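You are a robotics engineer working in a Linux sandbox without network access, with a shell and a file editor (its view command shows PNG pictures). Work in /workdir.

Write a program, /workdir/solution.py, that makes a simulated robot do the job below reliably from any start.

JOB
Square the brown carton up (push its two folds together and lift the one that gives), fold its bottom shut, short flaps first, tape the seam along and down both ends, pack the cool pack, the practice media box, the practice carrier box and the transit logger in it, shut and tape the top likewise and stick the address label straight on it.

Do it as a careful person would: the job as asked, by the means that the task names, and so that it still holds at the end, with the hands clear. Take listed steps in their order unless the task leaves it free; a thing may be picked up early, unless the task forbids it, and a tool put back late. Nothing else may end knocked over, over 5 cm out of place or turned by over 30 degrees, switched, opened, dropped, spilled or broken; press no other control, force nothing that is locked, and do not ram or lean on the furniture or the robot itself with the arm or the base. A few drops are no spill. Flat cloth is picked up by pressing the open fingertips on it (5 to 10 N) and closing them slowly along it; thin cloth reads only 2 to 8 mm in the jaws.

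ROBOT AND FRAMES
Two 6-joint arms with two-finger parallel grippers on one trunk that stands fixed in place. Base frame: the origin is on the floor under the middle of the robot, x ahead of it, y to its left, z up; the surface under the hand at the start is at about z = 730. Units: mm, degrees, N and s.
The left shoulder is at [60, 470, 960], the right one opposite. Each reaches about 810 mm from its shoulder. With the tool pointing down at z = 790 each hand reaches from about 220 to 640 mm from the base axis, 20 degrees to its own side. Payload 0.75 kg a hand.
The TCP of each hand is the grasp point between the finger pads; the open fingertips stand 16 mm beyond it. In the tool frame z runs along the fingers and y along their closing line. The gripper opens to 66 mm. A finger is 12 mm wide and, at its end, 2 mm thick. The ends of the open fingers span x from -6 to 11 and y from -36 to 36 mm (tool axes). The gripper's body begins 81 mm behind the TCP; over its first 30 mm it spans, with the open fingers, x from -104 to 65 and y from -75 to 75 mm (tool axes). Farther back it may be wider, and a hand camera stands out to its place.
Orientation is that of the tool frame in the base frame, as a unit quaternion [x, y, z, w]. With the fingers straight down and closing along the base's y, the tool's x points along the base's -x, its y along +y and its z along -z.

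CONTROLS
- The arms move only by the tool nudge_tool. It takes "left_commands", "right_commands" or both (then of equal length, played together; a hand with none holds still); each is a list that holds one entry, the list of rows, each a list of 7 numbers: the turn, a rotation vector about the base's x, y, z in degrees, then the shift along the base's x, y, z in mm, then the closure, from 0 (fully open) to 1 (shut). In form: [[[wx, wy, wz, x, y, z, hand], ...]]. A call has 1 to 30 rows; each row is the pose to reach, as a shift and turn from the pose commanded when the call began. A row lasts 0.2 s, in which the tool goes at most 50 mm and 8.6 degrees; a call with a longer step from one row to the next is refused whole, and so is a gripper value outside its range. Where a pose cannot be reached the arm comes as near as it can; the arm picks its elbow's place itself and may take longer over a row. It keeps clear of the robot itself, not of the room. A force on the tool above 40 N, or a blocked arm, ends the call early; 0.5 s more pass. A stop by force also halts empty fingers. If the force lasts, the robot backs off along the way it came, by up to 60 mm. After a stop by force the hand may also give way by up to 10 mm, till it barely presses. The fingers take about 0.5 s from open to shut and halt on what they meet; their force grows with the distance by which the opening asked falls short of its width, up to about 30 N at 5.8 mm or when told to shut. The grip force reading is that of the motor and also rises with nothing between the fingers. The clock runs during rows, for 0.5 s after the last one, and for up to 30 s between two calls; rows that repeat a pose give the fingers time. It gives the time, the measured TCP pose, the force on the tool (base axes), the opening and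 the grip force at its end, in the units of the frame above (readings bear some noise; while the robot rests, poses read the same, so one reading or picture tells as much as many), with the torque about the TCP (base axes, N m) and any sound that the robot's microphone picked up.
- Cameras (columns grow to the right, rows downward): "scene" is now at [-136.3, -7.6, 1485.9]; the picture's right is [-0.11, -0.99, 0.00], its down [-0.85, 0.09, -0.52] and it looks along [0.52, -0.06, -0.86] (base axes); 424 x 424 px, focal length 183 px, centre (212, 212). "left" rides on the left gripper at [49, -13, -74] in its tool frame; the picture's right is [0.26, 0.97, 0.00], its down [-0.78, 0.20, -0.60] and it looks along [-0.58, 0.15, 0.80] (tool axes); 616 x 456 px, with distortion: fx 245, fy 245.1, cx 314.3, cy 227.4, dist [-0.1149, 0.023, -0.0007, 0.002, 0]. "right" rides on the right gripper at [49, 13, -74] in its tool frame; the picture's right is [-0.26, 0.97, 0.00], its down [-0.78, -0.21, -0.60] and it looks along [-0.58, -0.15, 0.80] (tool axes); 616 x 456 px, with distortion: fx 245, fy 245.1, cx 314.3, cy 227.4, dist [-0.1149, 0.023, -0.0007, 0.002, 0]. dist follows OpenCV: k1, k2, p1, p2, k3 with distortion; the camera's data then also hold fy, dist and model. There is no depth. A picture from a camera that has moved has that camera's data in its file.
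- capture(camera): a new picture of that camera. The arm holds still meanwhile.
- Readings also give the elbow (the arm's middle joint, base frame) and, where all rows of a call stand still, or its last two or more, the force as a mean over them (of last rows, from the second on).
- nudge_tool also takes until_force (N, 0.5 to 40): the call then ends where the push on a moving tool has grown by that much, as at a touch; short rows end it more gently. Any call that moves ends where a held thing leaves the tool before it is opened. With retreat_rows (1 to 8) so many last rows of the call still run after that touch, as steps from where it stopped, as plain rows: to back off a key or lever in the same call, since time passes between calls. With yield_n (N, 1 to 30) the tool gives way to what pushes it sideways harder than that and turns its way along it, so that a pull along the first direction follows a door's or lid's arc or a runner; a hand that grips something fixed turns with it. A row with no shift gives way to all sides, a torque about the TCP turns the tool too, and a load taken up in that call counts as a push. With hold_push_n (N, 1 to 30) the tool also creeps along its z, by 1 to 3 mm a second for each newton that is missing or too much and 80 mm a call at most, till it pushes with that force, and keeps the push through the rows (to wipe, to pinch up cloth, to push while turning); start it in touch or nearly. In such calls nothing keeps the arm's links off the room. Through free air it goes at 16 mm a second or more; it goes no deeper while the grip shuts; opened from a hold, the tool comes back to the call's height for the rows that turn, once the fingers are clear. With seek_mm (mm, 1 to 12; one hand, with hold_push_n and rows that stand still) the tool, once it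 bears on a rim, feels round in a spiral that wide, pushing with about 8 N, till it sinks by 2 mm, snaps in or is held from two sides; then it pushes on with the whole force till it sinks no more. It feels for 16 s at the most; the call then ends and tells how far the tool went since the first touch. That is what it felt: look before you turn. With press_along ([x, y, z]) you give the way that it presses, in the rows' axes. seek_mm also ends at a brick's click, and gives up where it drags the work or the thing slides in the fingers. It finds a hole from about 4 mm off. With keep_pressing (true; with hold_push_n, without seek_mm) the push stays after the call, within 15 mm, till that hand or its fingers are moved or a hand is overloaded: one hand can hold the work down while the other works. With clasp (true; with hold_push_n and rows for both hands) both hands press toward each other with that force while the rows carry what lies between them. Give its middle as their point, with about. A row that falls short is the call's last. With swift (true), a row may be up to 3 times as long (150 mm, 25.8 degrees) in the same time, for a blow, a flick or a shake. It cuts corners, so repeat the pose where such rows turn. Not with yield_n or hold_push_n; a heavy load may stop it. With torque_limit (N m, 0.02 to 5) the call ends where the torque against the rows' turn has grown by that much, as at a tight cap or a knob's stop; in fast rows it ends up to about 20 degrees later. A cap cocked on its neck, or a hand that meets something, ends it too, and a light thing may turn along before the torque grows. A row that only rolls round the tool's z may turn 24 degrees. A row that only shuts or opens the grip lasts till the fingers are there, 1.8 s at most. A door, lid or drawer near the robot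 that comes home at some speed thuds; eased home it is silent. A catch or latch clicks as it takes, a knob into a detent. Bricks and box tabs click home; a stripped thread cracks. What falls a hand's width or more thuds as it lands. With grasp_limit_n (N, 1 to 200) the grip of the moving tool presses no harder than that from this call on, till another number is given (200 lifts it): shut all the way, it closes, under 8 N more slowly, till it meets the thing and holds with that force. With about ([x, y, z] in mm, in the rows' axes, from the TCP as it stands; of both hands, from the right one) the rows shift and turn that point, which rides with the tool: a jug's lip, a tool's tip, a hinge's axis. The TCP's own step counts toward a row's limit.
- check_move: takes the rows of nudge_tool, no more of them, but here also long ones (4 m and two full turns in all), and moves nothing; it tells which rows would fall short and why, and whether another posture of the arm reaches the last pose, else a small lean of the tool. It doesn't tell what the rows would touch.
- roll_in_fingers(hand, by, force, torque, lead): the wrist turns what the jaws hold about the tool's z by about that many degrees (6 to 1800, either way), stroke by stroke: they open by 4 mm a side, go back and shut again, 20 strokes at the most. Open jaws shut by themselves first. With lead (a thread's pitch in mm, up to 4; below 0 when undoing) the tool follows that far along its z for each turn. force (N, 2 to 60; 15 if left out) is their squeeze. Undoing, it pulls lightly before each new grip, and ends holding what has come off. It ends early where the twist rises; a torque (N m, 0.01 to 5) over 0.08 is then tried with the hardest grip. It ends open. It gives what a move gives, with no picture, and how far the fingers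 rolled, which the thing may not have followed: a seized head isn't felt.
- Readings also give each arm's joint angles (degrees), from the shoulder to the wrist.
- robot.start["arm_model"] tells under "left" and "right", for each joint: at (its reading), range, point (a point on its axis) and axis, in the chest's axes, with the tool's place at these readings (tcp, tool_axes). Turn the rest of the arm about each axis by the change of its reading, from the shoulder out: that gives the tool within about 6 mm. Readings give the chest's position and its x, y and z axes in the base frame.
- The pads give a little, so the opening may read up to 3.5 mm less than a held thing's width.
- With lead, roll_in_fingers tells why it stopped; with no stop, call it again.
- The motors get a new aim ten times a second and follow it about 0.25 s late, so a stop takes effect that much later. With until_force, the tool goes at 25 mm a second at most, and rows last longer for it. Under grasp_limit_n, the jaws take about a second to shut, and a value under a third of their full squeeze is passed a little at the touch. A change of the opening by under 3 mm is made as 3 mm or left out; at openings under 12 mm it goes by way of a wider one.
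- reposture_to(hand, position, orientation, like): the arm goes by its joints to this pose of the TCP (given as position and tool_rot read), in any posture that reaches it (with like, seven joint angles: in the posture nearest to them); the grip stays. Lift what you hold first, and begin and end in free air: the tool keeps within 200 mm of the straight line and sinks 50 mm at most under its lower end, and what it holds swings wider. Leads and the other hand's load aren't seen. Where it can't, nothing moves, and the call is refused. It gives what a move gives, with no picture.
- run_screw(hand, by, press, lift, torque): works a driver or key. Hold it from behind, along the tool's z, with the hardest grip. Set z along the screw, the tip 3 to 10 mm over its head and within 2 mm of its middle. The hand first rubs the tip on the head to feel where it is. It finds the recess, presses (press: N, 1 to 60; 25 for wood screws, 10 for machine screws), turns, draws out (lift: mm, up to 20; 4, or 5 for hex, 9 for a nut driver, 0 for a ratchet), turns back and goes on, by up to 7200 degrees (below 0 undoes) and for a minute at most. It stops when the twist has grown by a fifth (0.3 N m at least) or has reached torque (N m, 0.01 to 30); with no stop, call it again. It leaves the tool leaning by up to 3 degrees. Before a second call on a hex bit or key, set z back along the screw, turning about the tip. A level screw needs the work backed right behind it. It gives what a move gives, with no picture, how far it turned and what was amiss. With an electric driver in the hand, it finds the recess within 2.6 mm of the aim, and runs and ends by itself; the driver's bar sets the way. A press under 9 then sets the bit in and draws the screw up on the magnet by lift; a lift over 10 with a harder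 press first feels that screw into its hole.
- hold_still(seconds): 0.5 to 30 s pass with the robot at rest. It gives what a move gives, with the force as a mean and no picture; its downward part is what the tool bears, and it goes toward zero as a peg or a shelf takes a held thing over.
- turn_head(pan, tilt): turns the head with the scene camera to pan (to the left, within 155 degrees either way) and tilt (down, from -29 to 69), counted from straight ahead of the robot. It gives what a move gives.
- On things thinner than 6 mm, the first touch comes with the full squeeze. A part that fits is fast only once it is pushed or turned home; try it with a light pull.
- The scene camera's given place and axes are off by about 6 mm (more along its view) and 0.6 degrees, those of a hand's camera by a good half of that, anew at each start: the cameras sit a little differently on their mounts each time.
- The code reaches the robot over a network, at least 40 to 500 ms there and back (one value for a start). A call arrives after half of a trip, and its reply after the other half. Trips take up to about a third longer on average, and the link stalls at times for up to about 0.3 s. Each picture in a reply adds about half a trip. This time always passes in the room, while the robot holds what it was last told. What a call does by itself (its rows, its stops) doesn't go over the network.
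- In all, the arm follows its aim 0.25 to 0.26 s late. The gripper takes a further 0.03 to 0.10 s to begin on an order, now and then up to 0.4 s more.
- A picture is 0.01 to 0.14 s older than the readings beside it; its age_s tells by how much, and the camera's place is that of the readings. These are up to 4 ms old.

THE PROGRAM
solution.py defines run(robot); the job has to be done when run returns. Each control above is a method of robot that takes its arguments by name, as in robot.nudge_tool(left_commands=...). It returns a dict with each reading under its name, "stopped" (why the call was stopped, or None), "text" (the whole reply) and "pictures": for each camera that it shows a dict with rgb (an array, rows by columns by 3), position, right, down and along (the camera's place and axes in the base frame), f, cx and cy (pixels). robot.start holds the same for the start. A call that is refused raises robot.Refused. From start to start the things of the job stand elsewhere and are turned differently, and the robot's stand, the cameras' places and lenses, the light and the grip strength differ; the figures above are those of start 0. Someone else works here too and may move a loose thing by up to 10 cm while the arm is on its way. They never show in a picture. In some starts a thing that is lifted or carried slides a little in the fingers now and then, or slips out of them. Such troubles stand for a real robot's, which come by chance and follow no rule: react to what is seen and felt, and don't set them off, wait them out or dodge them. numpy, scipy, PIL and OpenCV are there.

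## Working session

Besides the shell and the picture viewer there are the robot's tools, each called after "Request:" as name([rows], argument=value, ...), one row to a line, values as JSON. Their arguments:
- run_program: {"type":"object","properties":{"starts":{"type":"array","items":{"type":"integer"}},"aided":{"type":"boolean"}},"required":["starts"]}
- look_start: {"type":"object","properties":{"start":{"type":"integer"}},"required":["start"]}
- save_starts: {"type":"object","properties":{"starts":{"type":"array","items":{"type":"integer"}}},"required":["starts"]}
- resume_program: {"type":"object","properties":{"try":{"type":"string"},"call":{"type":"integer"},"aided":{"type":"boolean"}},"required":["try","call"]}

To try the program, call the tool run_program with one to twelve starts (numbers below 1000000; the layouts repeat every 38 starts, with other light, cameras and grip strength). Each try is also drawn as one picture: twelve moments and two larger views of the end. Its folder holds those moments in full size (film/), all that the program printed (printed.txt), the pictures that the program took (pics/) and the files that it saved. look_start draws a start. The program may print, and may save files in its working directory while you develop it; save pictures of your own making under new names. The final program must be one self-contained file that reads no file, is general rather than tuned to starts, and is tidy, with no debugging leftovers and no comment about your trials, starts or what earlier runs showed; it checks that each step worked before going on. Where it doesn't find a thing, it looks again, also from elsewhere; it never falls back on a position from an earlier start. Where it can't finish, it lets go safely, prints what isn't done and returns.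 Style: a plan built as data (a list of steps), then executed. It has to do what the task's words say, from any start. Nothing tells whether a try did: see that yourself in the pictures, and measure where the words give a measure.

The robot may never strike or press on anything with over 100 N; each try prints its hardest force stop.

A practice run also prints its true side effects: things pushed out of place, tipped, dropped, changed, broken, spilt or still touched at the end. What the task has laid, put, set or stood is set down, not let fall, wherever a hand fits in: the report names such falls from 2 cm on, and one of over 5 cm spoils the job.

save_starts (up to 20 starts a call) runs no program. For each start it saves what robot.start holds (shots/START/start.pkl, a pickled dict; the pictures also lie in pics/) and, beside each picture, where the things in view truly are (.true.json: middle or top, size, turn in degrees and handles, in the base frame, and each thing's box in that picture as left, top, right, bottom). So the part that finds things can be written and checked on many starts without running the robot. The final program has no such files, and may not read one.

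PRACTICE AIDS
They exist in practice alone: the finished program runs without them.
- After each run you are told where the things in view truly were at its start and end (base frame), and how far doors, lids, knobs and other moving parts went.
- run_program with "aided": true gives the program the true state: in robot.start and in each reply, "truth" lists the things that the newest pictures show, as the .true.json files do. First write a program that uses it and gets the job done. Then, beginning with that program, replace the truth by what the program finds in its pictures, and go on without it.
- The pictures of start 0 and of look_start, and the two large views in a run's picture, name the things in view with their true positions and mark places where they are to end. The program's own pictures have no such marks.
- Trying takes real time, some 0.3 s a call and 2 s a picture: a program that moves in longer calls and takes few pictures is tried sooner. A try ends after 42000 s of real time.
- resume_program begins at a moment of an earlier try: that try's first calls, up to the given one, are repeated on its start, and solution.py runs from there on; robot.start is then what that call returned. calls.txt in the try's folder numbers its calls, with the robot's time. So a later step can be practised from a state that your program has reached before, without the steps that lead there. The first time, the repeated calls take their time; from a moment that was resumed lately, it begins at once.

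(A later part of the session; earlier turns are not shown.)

```bash
cd /workdir && cat src/c_cal.py src/e_see.py
```

```text
# ---------------------------------------------------------------- cameras and their calibration

HAND_CAMERA = (vec(49, 13, -74), vec(-0.58, -0.15, 0.80), vec(-0.26, 0.97, 0))  # right hand: place, along, right


def camera_at(arm, eye, target, tool_x):
    """The pose in which the hand's camera looks from eye at target, with the tool's x toward tool_x."""
    mirror = vec(1, -arm.side, 1)
    R = frame(vec(*target) - eye, tool_x) @ frame(HAND_CAMERA[1] * mirror, X).T
    return Pose(eye - R @ (HAND_CAMERA[0] * mirror), R, OPEN)


class Camera:
    """What calibration has found out about a camera."""

    def __init__(self, name, arm=None):
        self.name, self.arm = name, arm
        self.mount_error = np.zeros(6)
        self.white = None


class View:
    """One picture, with the true place of its camera."""

    def __init__(self, camera, picture):
        self.camera = camera
        self.rgb = np.asarray(picture["rgb"], np.uint8)
        self.K = np.diag([picture["f"], picture.get("fy", picture["f"]), 1.0])
        self.K[:2, 2] = picture["cx"] - 0.5, picture["cy"] - 0.5
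        self.dist = vec(*picture.get("dist", [0] * 5))
        axes = np.column_stack([picture[key] for key in ("right", "down", "along")])
        self.given = Pose(vec(*picture["position"]), Rotation.from_matrix(axes).as_matrix())
        arm = camera.arm
        if arm:
            self.read_joints, self.gap = arm.q - arm.encoder_error, arm.gap
            tool, given = arm.pose(self.read_joints), arm.mounted(self.given.p, self.given.R)
            self.given = Pose((given.p - tool.p) @ tool.R, tool.R.T @ given.R)
        self.maps = {}
        self.p = self.R = None
        self.place()

    def place(self):
        mount, arm = self.camera.mount_error, self.camera.arm
        self.p, self.R = self.given.p + mount[:3], rotation(mount[3:]) @ self.given.R
        if arm:
            tool = arm.pose(self.read_joints + arm.encoder_error)
            self.p, self.R = tool.p + tool.R @ self.p, tool.R @ self.R

    def project(self, points):
        local = (points - self.p) @ self.R
        flat = local[:, :2] / np.maximum(local[:, 2:], 5)
        x, y = flat.T
        r2 = np.minimum(x * x + y * y, 5)
        k1, k2, p1, p2, k3 = self.dist
        x, y = np.clip(flat, -2, 2).T
        skew = np.column_stack([2 * p1 * x * y + p2 * (r2 + 2 * x * x), p1 * (r2 + 2 * y * y) + 2 * p2 * x * y])
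        return (flat * (1 + r2 * (k1 + r2 * (k2 + r2 * k3)))[:, None] + skew) * np.diag(self.K)[:2] + self.K[:2, 2]

    def rays(self, pixels):
        """Unit rays through the pixels, in the camera's axes."""
        pixels = np.asarray(pixels, float).reshape(-1, 1, 2)
        flat = cv2.undistortPointsIter(pixels, self.K, self.dist, None, None, (3, 40, 1e-4)).reshape(-1, 2)
        rays = np.column_stack([flat, np.ones(len(flat))])
        return rays / np.linalg.norm(rays, axis=1, keepdims=True)


def features(view, views):
    """Rays and descriptors of a picture's landmarks, leaving out the fingers, which are dark in all the hand's views."""
    mask = None
    if view.camera.arm:
        level = np.array([other.rgb.max(2) for other in views if other.camera is view.camera])
        lit = np.percentile(level, 70, axis=0) > 0.5 * np.percentile(level, 85)
        mask = cv2.erode(lit.astype(np.uint8), np.ones((9, 9)))
    sift = cv2.SIFT_create(1500, contrastThreshold=0.02, enable_precise_upscale=True)
    points, descriptors = sift.detectAndCompute(cv2.cvtColor(view.rgb, cv2.COLOR_RGB2GRAY), mask)
    if len(points) < 20:
        return None
    return view.rays([point.pt for point in points]), np.sqrt(descriptors / descriptors.sum(1, keepdims=True))


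def shared_landmarks(views):
    """For pairs of views, the rays toward landmarks that both show."""
    found = [features(view, views) for view in views]
    pairs = []
    for i, j in itertools.combinations([k for k, f in enumerate(found) if f], 2):
        likeness = found[i][1] @ found[j][1].T
        rows, best = np.arange(len(likeness)), likeness.argmax(1)
        top = likeness[rows, best]
        likeness[rows, best] = 0
        a, b = found[i][0], found[j][0][best]
        plane = np.cross(views[j].p - views[i].p, a @ views[i].R.T)
        plausible = abs((plane * (b @ views[j].R.T)).sum(1)) < 0.2 * np.linalg.norm(plane, axis=1)
        good = plausible & (1 - top < 0.6 * (1 - likeness.max(1)))
        a, b = a[good], b[good]
        if len(a) < 14:
            continue
        inliers = cv2.findEssentialMat(a[:, :2] / a[:, 2:], b[:, :2] / b[:, 2:], np.eye(3), cv2.RANSAC, 0.99, 0.004, 150)[1]
        keep = np.flatnonzero(inliers) if inliers is not None else []
        if len(keep) >= 12:
            keep = keep[::len(keep) // 100 + 1]
            pairs.append((i, j, a[keep], b[keep]))
    return pairs


def calibrate(cameras, views):
    """Find the errors of the encoders and of the mounts with which the rays toward shared landmarks meet."""
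    pairs = shared_landmarks(views)
    if len(pairs) < 10:
        raise Trouble("too few landmarks to calibrate on")

    def apply(errors):
        for camera, error in zip(cameras, np.split(errors, [17, 34])):
            if camera.arm:
                camera.mount_error = error[:6] * (2.5, 2.5, 2.5, 0.25, 0.25, 0.25)
                camera.arm.encoder_error = error[6:12] * (1.5, 0.5, 0.5, 2, 2, 2)
                camera.arm.shoulder = camera.arm.given_shoulder + error[12:15] * 2
                camera.arm.tilt = rotation(vec(*error[15:], 0) * 0.25)
            else:
                camera.mount_error = error * (5, 5, 5, 0.5, 0.5, 0.5)
        for view in views:
            view.place()

    def misses(errors):
        apply(errors)
        out = []
        for i, j, a, b in pairs:
            E = views[j].R.T @ np.cross(np.eye(3), views[j].p - views[i].p) @ views[i].R
            first, second = a @ E.T, b @ E
            out.append(245 * (first * b).sum(1) / np.sqrt((first ** 2 + second ** 2).sum(1)))
        return np.concatenate(out)

    errors = np.zeros(40)
    for scale in (20, 6, 2, 0.8, 0.4, 0.4):
        weights = 1 / np.hypot(1, misses(errors) / scale)
        errors = least_squares(lambda e: np.concatenate([misses(e) * weights, 0.6 * e]), errors, max_nfev=2).x
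    return float(np.median(abs(misses(errors))))


# ---------------------------------------------------------------- finding things in pictures

TINTS = {"brown": (4, 0.085), "orange": (0, 0.2), "yellow": (27, 0.14), "pale green": (110, 0.04), "green": (110, 0.13),
         "blue": (-179, 0.14)}  # hue, and the saturation from which it counts
Part = namedtuple("Part", "cue weight faces holes", defaults=(0,))  # all faces show the cue, but for so many last ones


def colours(view):
    """Hue, saturation and relative brightness of each pixel."""
    if "colours" not in view.maps:
        r, g, b = cv2.split((cv2.GaussianBlur(view.rgb.astype(np.float32), (0, 0), 0.6) / view.camera.white).astype(np.float32))
        u, v, level = r - b, (2 * g - r - b) / 3 ** 0.5, np.maximum(np.maximum(r, g), b)
        view.maps["colours"] = bearing(v, u), np.hypot(u, v) / (r + g + b + 0.02), level / np.percentile(level[::4, ::4], 88)
    return view.maps["colours"]


def evidence(view, cue):
    """For each pixel: 1 where it shows the cue, -1 where it doesn't, 0 where it is too dark to tell."""
    if cue not in view.maps:
        hue, saturation, level = colours(view)
        lit = np.clip((level - 0.38) / 0.15, 0, 1)
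        if cue == "light":
            shown = np.clip((level - 0.65) / 0.25, -1, 1)
        elif cue == "print":
            detail = cv2.morphologyEx(level, cv2.MORPH_BLACKHAT, np.ones((7, 7)))
            shown = np.clip(cv2.blur(detail, (7, 7)) / 0.04 - 1, -1, 1) * lit
        else:
            centre, half = TINTS[cue]
            kin = np.clip((24 - abs((hue - centre + 180) % 360 - 180)) / 10, 0, 1)
            shown = np.clip((saturation * kin - half) / min(half, 0.14), -1, 1)
            shown = shown * np.where(shown > 0, np.clip((level - 0.1) / 0.1, 0, 1), lit)
        view.maps[cue] = shown.astype(np.float32)
    return view.maps[cue]


def table_colour(view):
    pixels = view.project(skin((280, -560, TABLE), (620, 420, TABLE), 10)).round().astype(int)
    pixels = pixels[((pixels >= 0) & (pixels < view.rgb.shape[1::-1])).all(1)]
    samples = view.rgb[pixels[:, 1], pixels[:, 0]].astype(float)
    return np.median(samples[samples.min(1) >= np.percentile(samples.min(1), 70)], axis=0)


def outline(faces, pieces=4):
    """The faces with more points along their sides, so that they can bend with the lens."""
    shares = np.arange(pieces)[:, None] / pieces
    return (faces[:, :, None] * (1 - shares) + np.roll(faces, -1, 1)[:, :, None] * shares).reshape(len(faces), -1, 3)


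class Window:
    """The evidence for a part in the region of one view where it may be."""

    def __init__(self, view, part, slack, size):
        self.view = view
        self.signs = [1] * (len(part.faces) - part.holes) + [-1] * part.holes
        points = part.faces.reshape(-1, 3)
        distance = np.linalg.norm(points - view.p, axis=1).mean()
        pixels = view.project((points[:, None] + corners((-slack, -slack, 0), (slack, slack, slack))).reshape(-1, 3))
        shape = view.rgb.shape[1::-1]
        self.low, high = (np.clip(edge, 0, shape).astype(int) for edge in (pixels.min(0), pixels.max(0) + 1))
        self.usable = (high - self.low).min() > 6 and (points.mean(0) - view.p) @ view.R[:, 2] > 20
        if self.usable:
            region = evidence(view, part.cue)[self.low[1]:high[1], self.low[0]:high[0]]
            extent = np.maximum((high - self.low) * size // (high - self.low).max(), 2)
            self.evidence, self.zoom = cv2.resize(region, tuple(extent.tolist())), extent / (high - self.low)
            self.weight = part.weight * min(distance / view.K[0, 0], 1.6) ** 2 / self.zoom.prod()

    def cover(self, faces):
        pixels = (self.view.project(faces.reshape(-1, 3)) + 0.5 - self.low) * self.zoom - 0.5
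        mask = np.zeros(self.evidence.shape, np.float32)
        for polygon, sign in zip((np.clip(pixels, -3000, 3000) * 16).astype(np.int32).reshape(len(faces), -1, 2), self.signs):
            cv2.fillPoly(mask, [polygon], sign, shift=4)
        return mask

    def score(self, faces):
        return self.weight * cv2.sumElems(self.cover(faces) * self.evidence)[0]


def fit(model, guess, steps, views, pull=0.0, size=260):
    """The parameters with which the model's parts cover their cues best, and the share of the worst one that agrees.

    The search starts with the given steps; pull is what a step away from the guess costs, in square mm.
    """
    guess, steps = vec(*guess), vec(*steps)
    windows = [[window for window in (Window(view, part, 15 + 3 * steps[0], size) for view in views) if window.usable]
               for part in model(*guess)]

    def score(values):
        outlines = [outline(part.faces) for part in model(*values)]
        return (sum(window.score(faces) for faces, group in zip(outlines, windows) for window in group)
                - pull * abs((values - guess) / np.maximum(steps, 1e-9)).sum())

    best, top = guess, score(guess)
    for scale in (1, 0.5, 0.25, 0.12, 0.06):
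        for _ in range(8):
            before = best
            for step in np.diag(steps * scale)[steps > 0]:
                for trial in (best + step, best - step):
                    value = score(trial)
                    if value > top:
                        best, top = trial, value
                        break
            if best is before:
                break
            value = score(2 * best - before)
            if value > top:
                best, top = 2 * best - before, value
    shares = []
    for part, group in zip(model(*best), windows):
        for sign in (1, -1)[:1 + bool(part.holes)]:
            votes = [sign * window.weight * window.evidence[window.cover(outline(part.faces)) == sign] for window in group]
            shares.append(sum(vote.clip(0).sum() for vote in votes) / (sum(abs(vote).sum() for vote in votes) + 40))
    return best, min(shares)


def search(thing, views):
    """The few places on the table where a thing's outline, seen from above, matches the views best."""
    cell = 4.0
    xs, ys = np.arange(140, 700, cell), np.arange(*thing.y_range, cell)
    grid = np.stack(np.meshgrid(xs, ys), -1).reshape(-1, 2)
    scores = np.zeros((len(thing.yaws), len(grid)))
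    for part in thing.parts:
        points = np.column_stack([grid, np.full(len(grid), TABLE + part.faces[..., 2].max())])
        plan = sum(cv2.remap(evidence(view, part.cue), view.project(points).reshape(len(ys), -1, 2).astype(np.float32),
                             None, cv2.INTER_LINEAR).clip(0) for view in views)
        half = int(np.linalg.norm(part.faces[..., :2], axis=2).max() / cell) + 1.5
        for score, yaw in zip(scores, thing.yaws):
            stamp = np.zeros((int(8 * half),) * 2, np.float32)
            for left, face in zip(range(len(part.faces), 0, -1), part.faces @ rot_z(yaw).T):
                cv2.fillPoly(stamp, [((face[:, :2] / cell + half) * 4).astype(np.int32)], 1 if left > part.holes else -1)
            stamp = cv2.resize(stamp, None, fx=0.25, fy=0.25, interpolation=cv2.INTER_AREA)
            score += part.weight * cv2.filter2D(plan, -1, stamp, borderType=cv2.BORDER_CONSTANT).ravel()
    enough = 0.6 * scores.max()
    for _ in range(4):
        turn, spot = np.unravel_index(scores.argmax(), scores.shape)
        if scores[turn, spot] >= enough:
            yield (*grid[spot], thing.yaws[turn])
        alike = cos_sin(np.subtract(thing.yaws, thing.yaws[turn]))[0] > 0
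        scores[np.ix_(alike, np.linalg.norm(grid - grid[spot], axis=1) < 60)] = -np.inf


def locate(thing, views):
    """The place of a thing that lies on the table, or None."""
    fits = [fit(thing.model, guess, (5, 5, 5), views, size=170) for guess in search(thing, views)]
    values, agreement = max(fits, key=lambda entry: entry[1])
    return Place(*values) if agreement > thing.likeness else None


# ---------------------------------------------------------------- what the things look like

def rectangle(x0, x1, y0, y1, z):
    return np.array([[(x0, y0, z), (x1, y0, z), (x1, y1, z), (x0, y1, z)]], float)


def cuboid(x0, x1, y0, y1, z0, z1):
    low, high = rectangle(x0, x1, y0, y1, z0)[0], rectangle(x0, x1, y0, y1, z1)[0]
    return np.array([high, *([low[k - 1], low[k], high[k], high[k - 1]] for k in range(4))])


def disc(x, y, z, radius):
    c, s = cos_sin(np.arange(0, 360, 22.5))
    return np.column_stack([x + radius * c, y + radius * s, np.full(len(c), z)])[None]


class Thing:
    """A rigid thing on the table: its looks, its bulk (pairs of corners), and where and how turned to seek it."""

    likeness = 0.62

    def __init__(self, name, parts, bulk, y_range, yaws):
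        self.name, self.parts, self.bulk, self.y_range, self.yaws = name, parts, bulk, y_range, yaws

    def model(self, *place):
        return [part._replace(faces=Place(*place).world(part.faces)) for part in self.parts]

    def blocks(self, place):
        return [Block(place, low, high) for low, high in self.bulk]


class Item(Thing):
    """A thing to pack: a block of one tint, or with a printed white top that has a stripe along one side."""

    likeness = 0.36

    def __init__(self, name, length, width, height, tint, stripe=None):
        self.length, self.width, self.height = length, width, height
        x, y = length / 2, width / 2
        parts = [Part(tint, 1, cuboid(1 - x, x - 1, 1 - y, y - 1, 0, height - 1))]
        if stripe:
            parts = [Part(stripe, 0.7, rectangle(2 - x, x - 2, 0.54 * y, y - 2, height)),
                     Part(tint, 0.5, np.vstack([parts[0].faces, rectangle(2 - x, x - 2, 2 - y, 0.54 * y, height)]), 1),
                     Part("print", 0.3, rectangle(-0.7 * x, 0.7 * x, -0.6 * y, 0.3 * y, height))]
        super().__init__(name, parts, [((-x, -y, 0), (x, y, height))], (-60, 680), range(0, 360 if stripe else 180, 12))


COOL_PACK = Item("cool pack", 100, 54, 24, "blue")
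MEDIA_BOX = Item("practice media box", 90, 54, 38, "pale green", "green")
CARRIER_BOX = Item("practice carrier box", 100, 40, 26, "brown", "orange")
LOGGER = Item("transit logger", 68, 40, 18, "yellow")
ITEMS = COOL_PACK, MEDIA_BOX, CARRIER_BOX, LOGGER
GUN = Thing("tape gun", [Part("blue", 1, disc(126, 26, 56, 36)), Part("blue", 1, cuboid(-59, 64, -9, 9, 16, 43))],
            [((-62, -11, 0), (70, 11, 45)), ((70, -28, 0), (178, 80, 58)), ((178, -48, 0), (244, 25, 56))],
            (-720, -100), range(-56, 57, 8))
LABEL = Thing("address label",
              [Part("blue", 2, rectangle(41, 57, -38, 38, 76)),
               Part("light", 0.5, np.vstack([rectangle(-25, 41, -38, 38, 76), rectangle(-25, 82, 38, 58, 76),
                                             rectangle(-25, 82, -58, -38, 76), rectangle(60, 82, -38, 38, 76)]), 3)],
              [((-38, -60, 0), (85, 60, 76))], (-860, -300), range(-60, 61, 10))
FLAT = Thing("flat carton", [Part("brown", 1, np.vstack([cuboid(-124, 124, -257, -38, 3, 11), cuboid(-122, 122, -38, 108, 2, 7)]))],
             [((-125, -258, 0), (125, 110, 13))], (-520, 420), range(-60, 61, 6))

HALF_WIDTH, HALF_LENGTH, HALF_HEIGHT, FLAP = 78.5, 113.5, 50.75, 74.0
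ON_FLAPS, ON_BOTTOM = 126.0, 52.5  # height of the carton's middle


class Box(namedtuple("Box", "x y yaw z pitch shear near far left right skirt")):
    """The opened carton: its middle, its turn about its own y, its upper flaps' folds, and its lower half's length."""

    @property
    def middle(self):
        return Place(*self[:4])

    @property
    def rim(self):
        return Place(self.x, self.y, self.yaw, self.z + HALF_HEIGHT)

    @property
    def lid(self):
        return Place(self.x, self.y, self.yaw, self.z + ON_BOTTOM)

    def faces(self):
        across, along = rot_z(self.shear) @ X * HALF_WIDTH, Y * HALF_LENGTH
        faces = []
        for middle, half, fold, top in ((-across, along, self.near, 51), (across, -along, self.far, 51),
                                        (along, across, self.left, 47), (-along, -across, self.right, 47)):
            c, s = cos_sin(fold)
            edge = np.array([middle - half, middle + half]) + Z * top
            faces.append([*edge, *(edge[::-1] - Z * (top + self.skirt))])
            faces.append([*edge, *(edge[::-1] + FLAP * (c * Z + s * unit(np.cross(half, Z))))])
        return np.array(faces) @ rot_y(self.pitch).T

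    def block(self):
        points = self.faces().reshape(-1, 3)
        return Block(self.middle, points.min(0), points.max(0))

    def fitted(self, views, **steps):
        """The carton as the views show it, with its place and the named figures free, and how well it agrees."""
        def model(*values):
            return [Part("brown", 1, Place(*values[:4]).world(Box(*values).faces()))]

        box, steps = self, [{"x": 8, "y": 8, "yaw": 4, **steps}.get(field, 0) for field in self._fields]
        for _ in range(5):
            values, agreement = fit(model, box, steps, views, pull=6)
            box, before = Box(*values), box
            if box.middle.distance(before.middle) < 15:
                break
        return box, agreement
```

```bash
cd /workdir && cat src/f_job.py src/h_tape.py src/z_plan.py
```

```text
# ---------------------------------------------------------------- what is known, and keeping it up to date

LEAFLET_ZONE = Block(ROOM, (665, -420, 0), (999, 330, 275))
CALIBRATION_POSTURES = (((55, 10, 60, 5, 80, 45), (50, -10, 60, -20, 85, 95)),
                        ((50, -10, 125, -40, 45, -20), (60, -5, 140, -95, 70, 45)),
                        ((35, 5, 70, 0, 65, -10), (55, 0, 130, -65, 60, 60)),
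                        ((15, -20, 125, 45, 35, -10), (40, 15, 70, -20, 45, 55)),
                        ((-10, -20, 110, 70, 80, 15), (10, -15, 80, 0, 70, 25)),
                        ((-5, 5, 60, 55, 105, 20), (10, -25, 120, 55, 70, 20)))
LOOKOUTS = {"left": (((330, 380, 1080), (430, 280, 740)), ((400, 290, 1100), (470, 110, 740)), ((380, 520, 1060), (400, 450, 740))),
            "right": (((330, -470, 1080), (420, -440, 760)), ((400, -380, 1100), (450, -260, 740)), ((360, -620, 1060), (380, -580, 780)))}


class Job:
    """The robot, and where the things are."""

    def __init__(self, robot):
        self.rig = Rig(robot)
        self.places = {}
        self.box = None
        self.held = {}  # for each arm that holds something, how to put it down again
        self.flat_spot = self.folding_spot = self.table_edge = None

    def obstacles(self, but=None):
        blocks = [block for thing, place in self.places.items() if thing is not but for block in thing.blocks(place)]
        return [LEAFLET_ZONE, *blocks] + ([self.box.block()] if self.box else [])

    def travel(self, station, **pace):
        self.rig.travel(station, self.obstacles(), **pace)

    def park(self, *arms, lookout=0):
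        self.travel({arm: camera_at(arm, *np.array(LOOKOUTS[arm.name][lookout]), Y * arm.side) for arm in arms})

    def find(self, thing, *arms):
        """Look for a thing from where the hands are and, if need be, from elsewhere."""
        for lookout in (None, 1, 2, 0):
            if lookout is not None:
                self.park(*arms, lookout=lookout)
            place = locate(thing, self.rig.look("scene", *arms))
            if place:
                turns = round((place.yaw - self.places.get(thing, place).yaw) / 180)
                self.places[thing] = place._replace(yaw=place.yaw - 180 * turns)
                return self.places[thing]
        raise Trouble(f"the {thing.name} is not to be seen")

    def see_box(self, **steps):
        box, agreement = self.box.fitted(self.rig.look("scene", *self.rig.arms), **steps)
        if agreement < 0.85:
            raise Trouble("the carton does not stand as it should")
        self.box = box
        return box

    def approach(self, thing, station, **steps):
        """Go to station(place) by a thing (None is the opened carton), and follow it until it is seen to stay put."""
        for _ in range(5):
            before = self.places[thing] if thing else self.box
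            poses = station(before)
            self.travel(poses)
            now = self.find(thing, *poses) if thing else self.see_box(**steps)
            there = all(norm(arm.goal.p - pose.p) < 20 for arm, pose in poses.items())
            if there and Place(*now[:3]).distance(Place(*before[:3])) < 20:
                return now
        raise Trouble("things keep moving")


def survey(job):
    rig = job.rig
    views = rig.look(*rig.arms)
    for postures in CALIBRATION_POSTURES:
        rig.travel({arm: arm.pose(vec(*q), OPEN) for arm, q in zip(rig.arms, postures)}, [])
        views += rig.look(*rig.arms)
    half_view = bearing(200, rig.robot.start["pictures"]["scene"]["f"])
    rig.read(rig.robot.turn_head(pan=-5, tilt=float(71 - half_view)))  # the lens resolves best near its edge
    job.park(*rig.arms)
    views += rig.look("scene", *rig.arms)
    if calibrate(list(rig.cameras.values()), views) > 0.6:
        raise Trouble("the cameras do not agree")
    for arm in rig.arms:
        arm.read(rig.reply)
        arm.start_afresh(OPEN)
    for view in views[-3:]:
        view.camera.white = table_colour(view)
    for thing, arm in [(FLAT, rig.left), (GUN, rig.right), (LABEL, rig.right), *((item, rig.left) for item in ITEMS)]:
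        job.places[thing] = locate(thing, [view for view in views[-3:] if view.camera.arm in (arm, None)]) or job.find(thing, arm)
    choose_spots(job)


def choose_spots(job):
    roll = job.places[GUN].world((124, 27, 0))
    job.flat_spot = Place(390, max(roll[1] + 363, -45), 0)
    job.folding_spot = Place(365, max(job.flat_spot.y - 25, -40), 3)
    job.table_edge = max(job.places[item].y + item.width / 2 for item in ITEMS) + 35


# ---------------------------------------------------------------- handling the things to pack

Grasp = namedtuple("Grasp", "turn lean offset")  # about the vertical, about the closing line, and along the item


def hand_on(item, place, grasp, roll=0.0):
    R = rot_y(roll) @ rot_x(-grasp.lean) @ rot_z(-90) @ DOWN
    point = (0, grasp.offset, min(max(item.height, 22), 32))
    return place._replace(yaw=place.yaw + grasp.turn).pose(point, R, grip=closure(item.width + 14))


def easiest(job, item, choices):
    """Of pairs of place and grasp, the one that leaves the left hand most room: that room, the pair, the hand's pose."""
    arm, blocks, rated = job.rig.left, job.obstacles(but=item), []
    for (place, grasp), roll in itertools.product(choices, (0, 12, -12)):
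        pose = hand_on(item, place, grasp, roll)
        points = hand_points(pose.grip) @ pose.R.T + pose.p
        reach = min(min(arm.margin(q), q[4] - 14) for q in (arm.joints(pose), arm.joints(pose.shifted(Z * 75)))) - 3
        room = min(8, reach, STAND_PLATE.gap(points) - 28, *(block.gap(points) + 3 for block in blocks))
        rated.append((room - 0.3 * abs(roll) - 0.05 * abs(grasp.lean) + 0.01 * reach, room, place, grasp, pose))
    return max(rated, key=lambda entry: entry[0])[1:]


def pick(job, item, grasps):
    """Take an item off the table with the left hand. Gives the grasp used."""
    rig, arm = job.rig, job.rig.left
    chosen = []

    def above(place):
        _, _, grasp, pose = easiest(job, item, [(place, grasp) for grasp in grasps])
        chosen.append(grasp)
        return {arm: pose.shifted(Z * 75)}

    place = job.approach(item, above)
    pose = easiest(job, item, [(place, chosen[-1])])[3]
    rig.move({arm: pose.shifted(Z * 32)}, speed=20)
    rig.settle(arm)
    rig.move({arm: pose}, speed=10)
    if arm.now.p[2] > pose.p[2] + 7:
        raise Trouble(f"the fingers do not get down round the {item.name}")
    rig.settle(arm, tries=1)
    rig.move({arm: pose.gripping(SHUT)}, hold=4, grasp_limit_n=10)
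    check_hold(arm, item)
    del job.places[item]
    job.held[arm] = item, place, pose
    arm.carried = (place.world(corners(*item.bulk[0])) - pose.p) @ pose.R
    arm.load = (1.0, ZERO)
    rig.move({arm: arm.goal.shifted(Z * 75)}, speed=15)
    check_hold(arm, item)
    return chosen[-1]


def check_hold(arm, item):
    if not -6 < arm.gap - item.width < 4:
        raise Trouble(f"the {item.name} is not squarely in the fingers")


def set_down(job, arm, pose):
    """Lower what the hand holds from just above the pose, let go and rise."""
    rig = job.rig
    rig.move({arm: pose.shifted(Z * 14).gripping(SHUT)}, speed=14)
    rig.settle(arm, tries=2)
    rig.move({arm: pose.gripping(SHUT)}, speed=5)
    del job.held[arm]
    arm.carried, arm.load = np.zeros((0, 3)), (0.0, ZERO)
    rig.move({arm: pose}, hold=2, grasp_limit_n=200)
    rig.move({arm: pose.shifted(Z * 75)}, speed=18)


def footprint(item, place):
    return place.world(skin(*item.bulk[0], pitch=25))


def move_aside(job, item, keep_clear):
    """Put an item on a free and handy part of the table."""
    others = job.obstacles(but=item)

    def room(place):
        points = footprint(item, place)
        gaps = [min(block.gap(points) for block in others) - 18, min(block.gap(points) for block in keep_clear),
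                job.table_edge - points[:, 1].max(), points[:, 0].min() - 270]
        return min(*gaps, 20) + 0.1 * min(gaps[0], 40) - 0.01 * abs(place.x - 420)

    spots = itertools.product(range(310, 571, 20), range(230, int(job.table_edge), 15), (0, 45, 90, 135))
    spots = sorted(itertools.starmap(Place, spots), key=room)[-4:]
    grasp = pick(job, item, [Grasp(turn, lean, 0) for turn in (90, -90) for lean in (0, 15, -15, 30, -30)])
    _, spot, _, pose = easiest(job, item, [(spot._replace(yaw=spot.yaw + turn), grasp) for spot in spots for turn in (0, 180)])
    job.travel({job.rig.left: pose.shifted(Z * 65).gripping(SHUT)}, speed=30)
    check_hold(job.rig.left, item)
    set_down(job, job.rig.left, pose)
    job.places[item] = spot


def working_room(job):
    """Where the carton and the left hand need to be."""
    y = job.flat_spot.y
    return [Block(ROOM, (0, -300, -50), (540, max(y + 175, 200), 300)), Block(ROOM, (0, -300, 28), (500, y + 310, 300)),
            Block(ROOM, (305, -300, 16), (420, job.folding_spot.y + 275, 300))]


def clear_room(job):
    for _ in range(2 * len(ITEMS)):
        keep_clear = working_room(job) + [Block(place, (-135, -258, -50), (135, 120, 99)) for place in sliding_way(job)[1:]]
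        in_the_way = [item for item in ITEMS if min(block.gap(footprint(item, job.places[item])) for block in keep_clear) < -4]
        if not in_the_way:
            return
        move_aside(job, max(in_the_way, key=lambda item: item.height), keep_clear)
    raise Trouble("there is no room to work in")


def pack(job, item, y, floor, lean, offset):
    """Put an item into the carton, y along it and floor above the table."""
    rig, arm = job.rig, job.rig.left
    grasps = [Grasp(turn, lean, offset) for turn in (90, -90)]
    if item not in job.places:
        job.find(item, arm)
    if easiest(job, item, [(job.places[item], grasp) for grasp in grasps])[0] < 0:
        move_aside(job, item, working_room(job)[:1])
    pick(job, item, grasps)

    def inside(box, lift=0.0, tip=0.0):
        pose = hand_on(item, Place(*box.middle.world((0, y, 0))[:2], box.yaw, floor), Grasp(0, lean + tip, offset))
        return pose.shifted(Z * lift).gripping(SHUT) if lift else pose

    over = 222 - floor
    box = job.approach(None, lambda box: {arm: inside(box, over, 12)}, near=8, far=8)
    check_hold(arm, item)
    rig.move({arm: inside(box, over - 45, 4)}, speed=20)
    rig.settle(arm)
    rig.move({arm: inside(box, 60)}, speed=20)
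    pose = inside(box)
    set_down(job, arm, pose)
    rig.move({arm: inside(box, over - 45, 4).gripping(pose.grip)}, {arm: inside(box, over, 12).gripping(pose.grip)})


# ---------------------------------------------------------------- taping

TAPING_SPOT = Place(355, -100, 14)
GUN_GRIP, GUN_ROLLER, GUN_WEIGHT = vec(46, 0, 29), vec(230, -33, 29), vec(125, 10, 29)
GUN_HOLD = rot_y(-4) @ DOWN
WALL = HALF_LENGTH + 12  # where the roller's axis is when it touches an end wall


class HeldGun:
    """How the tape gun sits in the right hand, and the poses that bring its roller to the carton."""

    def __init__(self, job):
        self.job, self.arm = job, job.rig.right
        self.slip = np.zeros(5)

    def in_tool(self, points, slip):
        return ((points - GUN_GRIP) @ rotation((0, *slip[3:])).T + slip[:3]) @ GUN_HOLD

    def measure(self):
        def model(*slip):
            return [part._replace(faces=self.in_tool(part.faces, slip) @ self.arm.now.R.T + self.arm.now.p) for part in GUN.parts]

        self.slip, agreement = fit(model, self.slip, (3, 1, 2, 2, 2), self.job.rig.look(self.arm), pull=1, size=400)
        if agreement < 0.8 or not 15 < self.arm.gap < 27 or abs(self.slip[3]) > 14 or norm(self.slip[:3]) > 20:
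            raise Trouble("the tape gun has slipped")

    def at(self, y, z, heading, force=(0, 0)):
        """The roller at y along the seam and z above it, the gun's head turned from straight down toward y."""
        c, s = cos_sin(heading)
        R = frame(-X, (0, s, -c)) @ rotation((0, *self.slip[3:])).T @ GUN_HOLD
        return {self.arm: self.job.box.lid.pose((0, y, z), R, self.in_tool(GUN_ROLLER, self.slip), (0, *force), SHUT)}

    def roller(self):
        return self.job.box.lid.local(self.arm.now.p + self.arm.now.R @ self.in_tool(GUN_ROLLER, self.slip))


def take_gun(job):
    rig, arm = job.rig, job.rig.right

    def hand(place, lift=0.0):
        return {arm: place.pose(GUN_GRIP + Z * lift, GUN_HOLD, grip=closure(38))}

    place = job.approach(GUN, lambda place: hand(place, 95))
    rig.move(hand(place, 42), speed=20)
    rig.settle(arm)
    rig.move(hand(place), speed=12)
    rig.settle(arm, within=1.5, tries=2)
    if arm.miss() > 6:
        raise Trouble("the fingers do not get down round the tape gun's handle")
    pose = arm.goal
    rig.move({arm: pose.gripping(SHUT)}, hold=3)
    del job.places[GUN]
    job.held[arm] = GUN, place, pose
    gun = HeldGun(job)
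    gun.measure()
    arm.carried = gun.in_tool(np.vstack([corners(*block) for block in GUN.bulk]), gun.slip)
    arm.load = (4.5, gun.in_tool(GUN_WEIGHT, gun.slip))
    rig.move({arm: arm.goal.shifted(Z * 60)}, speed=5)
    rig.move({arm: arm.goal.shifted(Z * 140)}, speed=12)
    return gun


def put_back(job, arm):
    thing, place, pose = job.held[arm]
    job.travel({arm: pose.shifted(Z * (170 if thing is GUN else 65)).gripping(SHUT)}, speed=16, turn=4)
    set_down(job, arm, pose)
    job.places[thing] = place


def tape_seam(job):
    rig, (left, right) = job.rig, job.rig.arms

    def astride(box, z, press=0.0):
        return {left: box.lid.tip((0, 70, z), rot_z(-8) @ sideways(left, 22), -Z * press)}

    def on_far_flap(z, press=0.0):
        return {left: job.box.lid.tip((60, 80, z), rot_z(-54) @ sideways(left, 62), -Z * press, SHUT)}

    slide_box(job, TAPING_SPOT, 12)
    job.park(right)
    box = job.approach(None, lambda box: astride(box, 95))
    rig.move(astride(box, 60), speed=20)
    rig.settle(left)
    rig.move(astride(box, 0, 10), speed=6)
    job.box = box._replace(near=90, far=90, left=90, right=90)
    job.see_box()
    gun = take_gun(job)
    job.travel(gun.at(-190, 40, 5), speed=14, turn=3.5)
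    gun.measure()
    job.see_box()

    rig.move(gun.at(-WALL - 16, -55, 3), speed=12, turn=3)
    rig.settle(right)
    rig.move(gun.at(-WALL, -55, 3, (8, 0)), speed=3)
    rig.move(gun.at(-WALL, -4, 3, (8, 1)), speed=4)
    rig.move(gun.at(-WALL - 3, 10, 3, (3, 1)), gun.at(-WALL, 26, 3), gun.at(-99, 26, 3), speed=5)
    gun.measure()
    rig.move(gun.at(-101, 26, 3), speed=5)
    rig.settle(right)
    rig.move(gun.at(-101, 12, 3, (0, -6)), speed=3)
    rig.move(gun.at(-25, 12, -5, (1, -6)), speed=5)
    if gun.roller()[1] < -50:
        raise Trouble("the roller is caught")

    rig.move(astride(job.box, 45), speed=6)
    rig.move(on_far_flap(35), speed=15)
    rig.settle(left)
    rig.move(on_far_flap(0, 12), speed=5)
    job.see_box()
    rig.move(gun.at(60, 12, -15, (1, -6)), gun.at(108, 12, -32, (1, -4)), speed=5, turn=2)
    rig.move(gun.at(116, 20, -36), gun.at(WALL + 12, 18, -46), gun.at(WALL + 12, 0, -55), speed=4, turn=2)
    gun.measure()
    rig.move(gun.at(WALL + 10, -2, -55), speed=4)
    rig.settle(right)
    rig.move(gun.at(WALL, -2, -55, (-5, 0)), speed=3)
    rig.move(gun.at(WALL, -55, -55, (-5, -1)), speed=4)
    rig.move(*(gun.at(WALL + out, -55, heading, (-7, 0)) for heading, out in ((-41, 0), (-34, 1), (-27, 4))), speed=3, turn=2)
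    rig.move(gun.at(WALL + 14, -50, -38), gun.at(WALL + 14, 45, -38), gun.at(0, 70, -10), gun.at(-190, 60, 5), speed=14, turn=3)
    rig.move(on_far_flap(50), speed=8)
    put_back(job, right)
    job.travel({arm: camera_at(arm, job.box.lid.world((0, 240 * arm.side, 130)), job.box.lid.world((0, 100 * arm.side, 0)), Z)
                for arm in rig.arms})
    job.see_box()


# ---------------------------------------------------------------- the plan

Step = namedtuple("Step", "name action arguments tries", defaults=((), 3))
PLAN = [
    Step("calibrate and find the things", survey),
    Step("square the carton up", square_up, tries=5),
    Step("stand it bottom up", stand_up),
    Step("fold the bottom shut", fold_shut),
    Step("tape the bottom", tape_seam),
    Step("turn the carton over", turn_over),
    Step("spread the top flaps", spread_flaps),
    Step("pack the cool pack", pack, (COOL_PACK, 50, 7, 0, -14)),
    Step("pack the practice media box", pack, (MEDIA_BOX, -55, 7, 25, 15)),
    Step("pack the practice carrier box", pack, (CARRIER_BOX, 50, 7 + COOL_PACK.height, 0, -14)),
    Step("pack the transit logger", pack, (LOGGER, -52, 7 + MEDIA_BOX.height, 25, 12)),
    Step("fold the top shut", fold_shut),
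    Step("tape the top", tape_seam),
]


def let_go(job):
    """Put down what the hands hold and take them clear of the work."""
    rig = job.rig
    for arm in rig.arms:
        if arm in job.held and arm.gap < 8:
            thing, job.places[thing], _ = job.held.pop(arm)
            arm.carried, arm.load = np.zeros((0, 3)), (0.0, ZERO)
    grips = {arm: SHUT if arm in job.held else min(arm.goal.grip, closure(arm.gap + 12)) for arm in rig.arms}
    rig.move({arm: arm.now.gripping(grips[arm]) for arm in rig.arms}, speed=8)
    rig.move({arm: arm.goal.shifted(Z * 8 - arm.goal.R[:, 2] * 25) for arm in rig.arms}, speed=8)
    rig.move({arm: arm.goal.shifted(Z * np.clip(1000 - arm.goal.p[2], 0, 90) + Y * 25 * arm.side) for arm in rig.arms}, speed=15)
    for arm in list(job.held):
        put_back(job, arm)
    job.park(*rig.arms)


def perform(job, step):
    for _ in range(step.tries):
        try:
            step.action(job, *step.arguments)
            return True
        except (Trouble, job.rig.robot.Refused) as trouble:
            print(f"{step.name}: {trouble}")
        try:
            let_go(job)
        except (Trouble, job.rig.robot.Refused) as trouble:
            print(f"letting go: {trouble}")
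    return False


def run(robot):
    job = Job(robot)
    for index, step in enumerate(PLAN):
        if not perform(job, step):
            print("Not done:", "; ".join(step.name for step in PLAN[index:]))
            return
    print("Done.")
```

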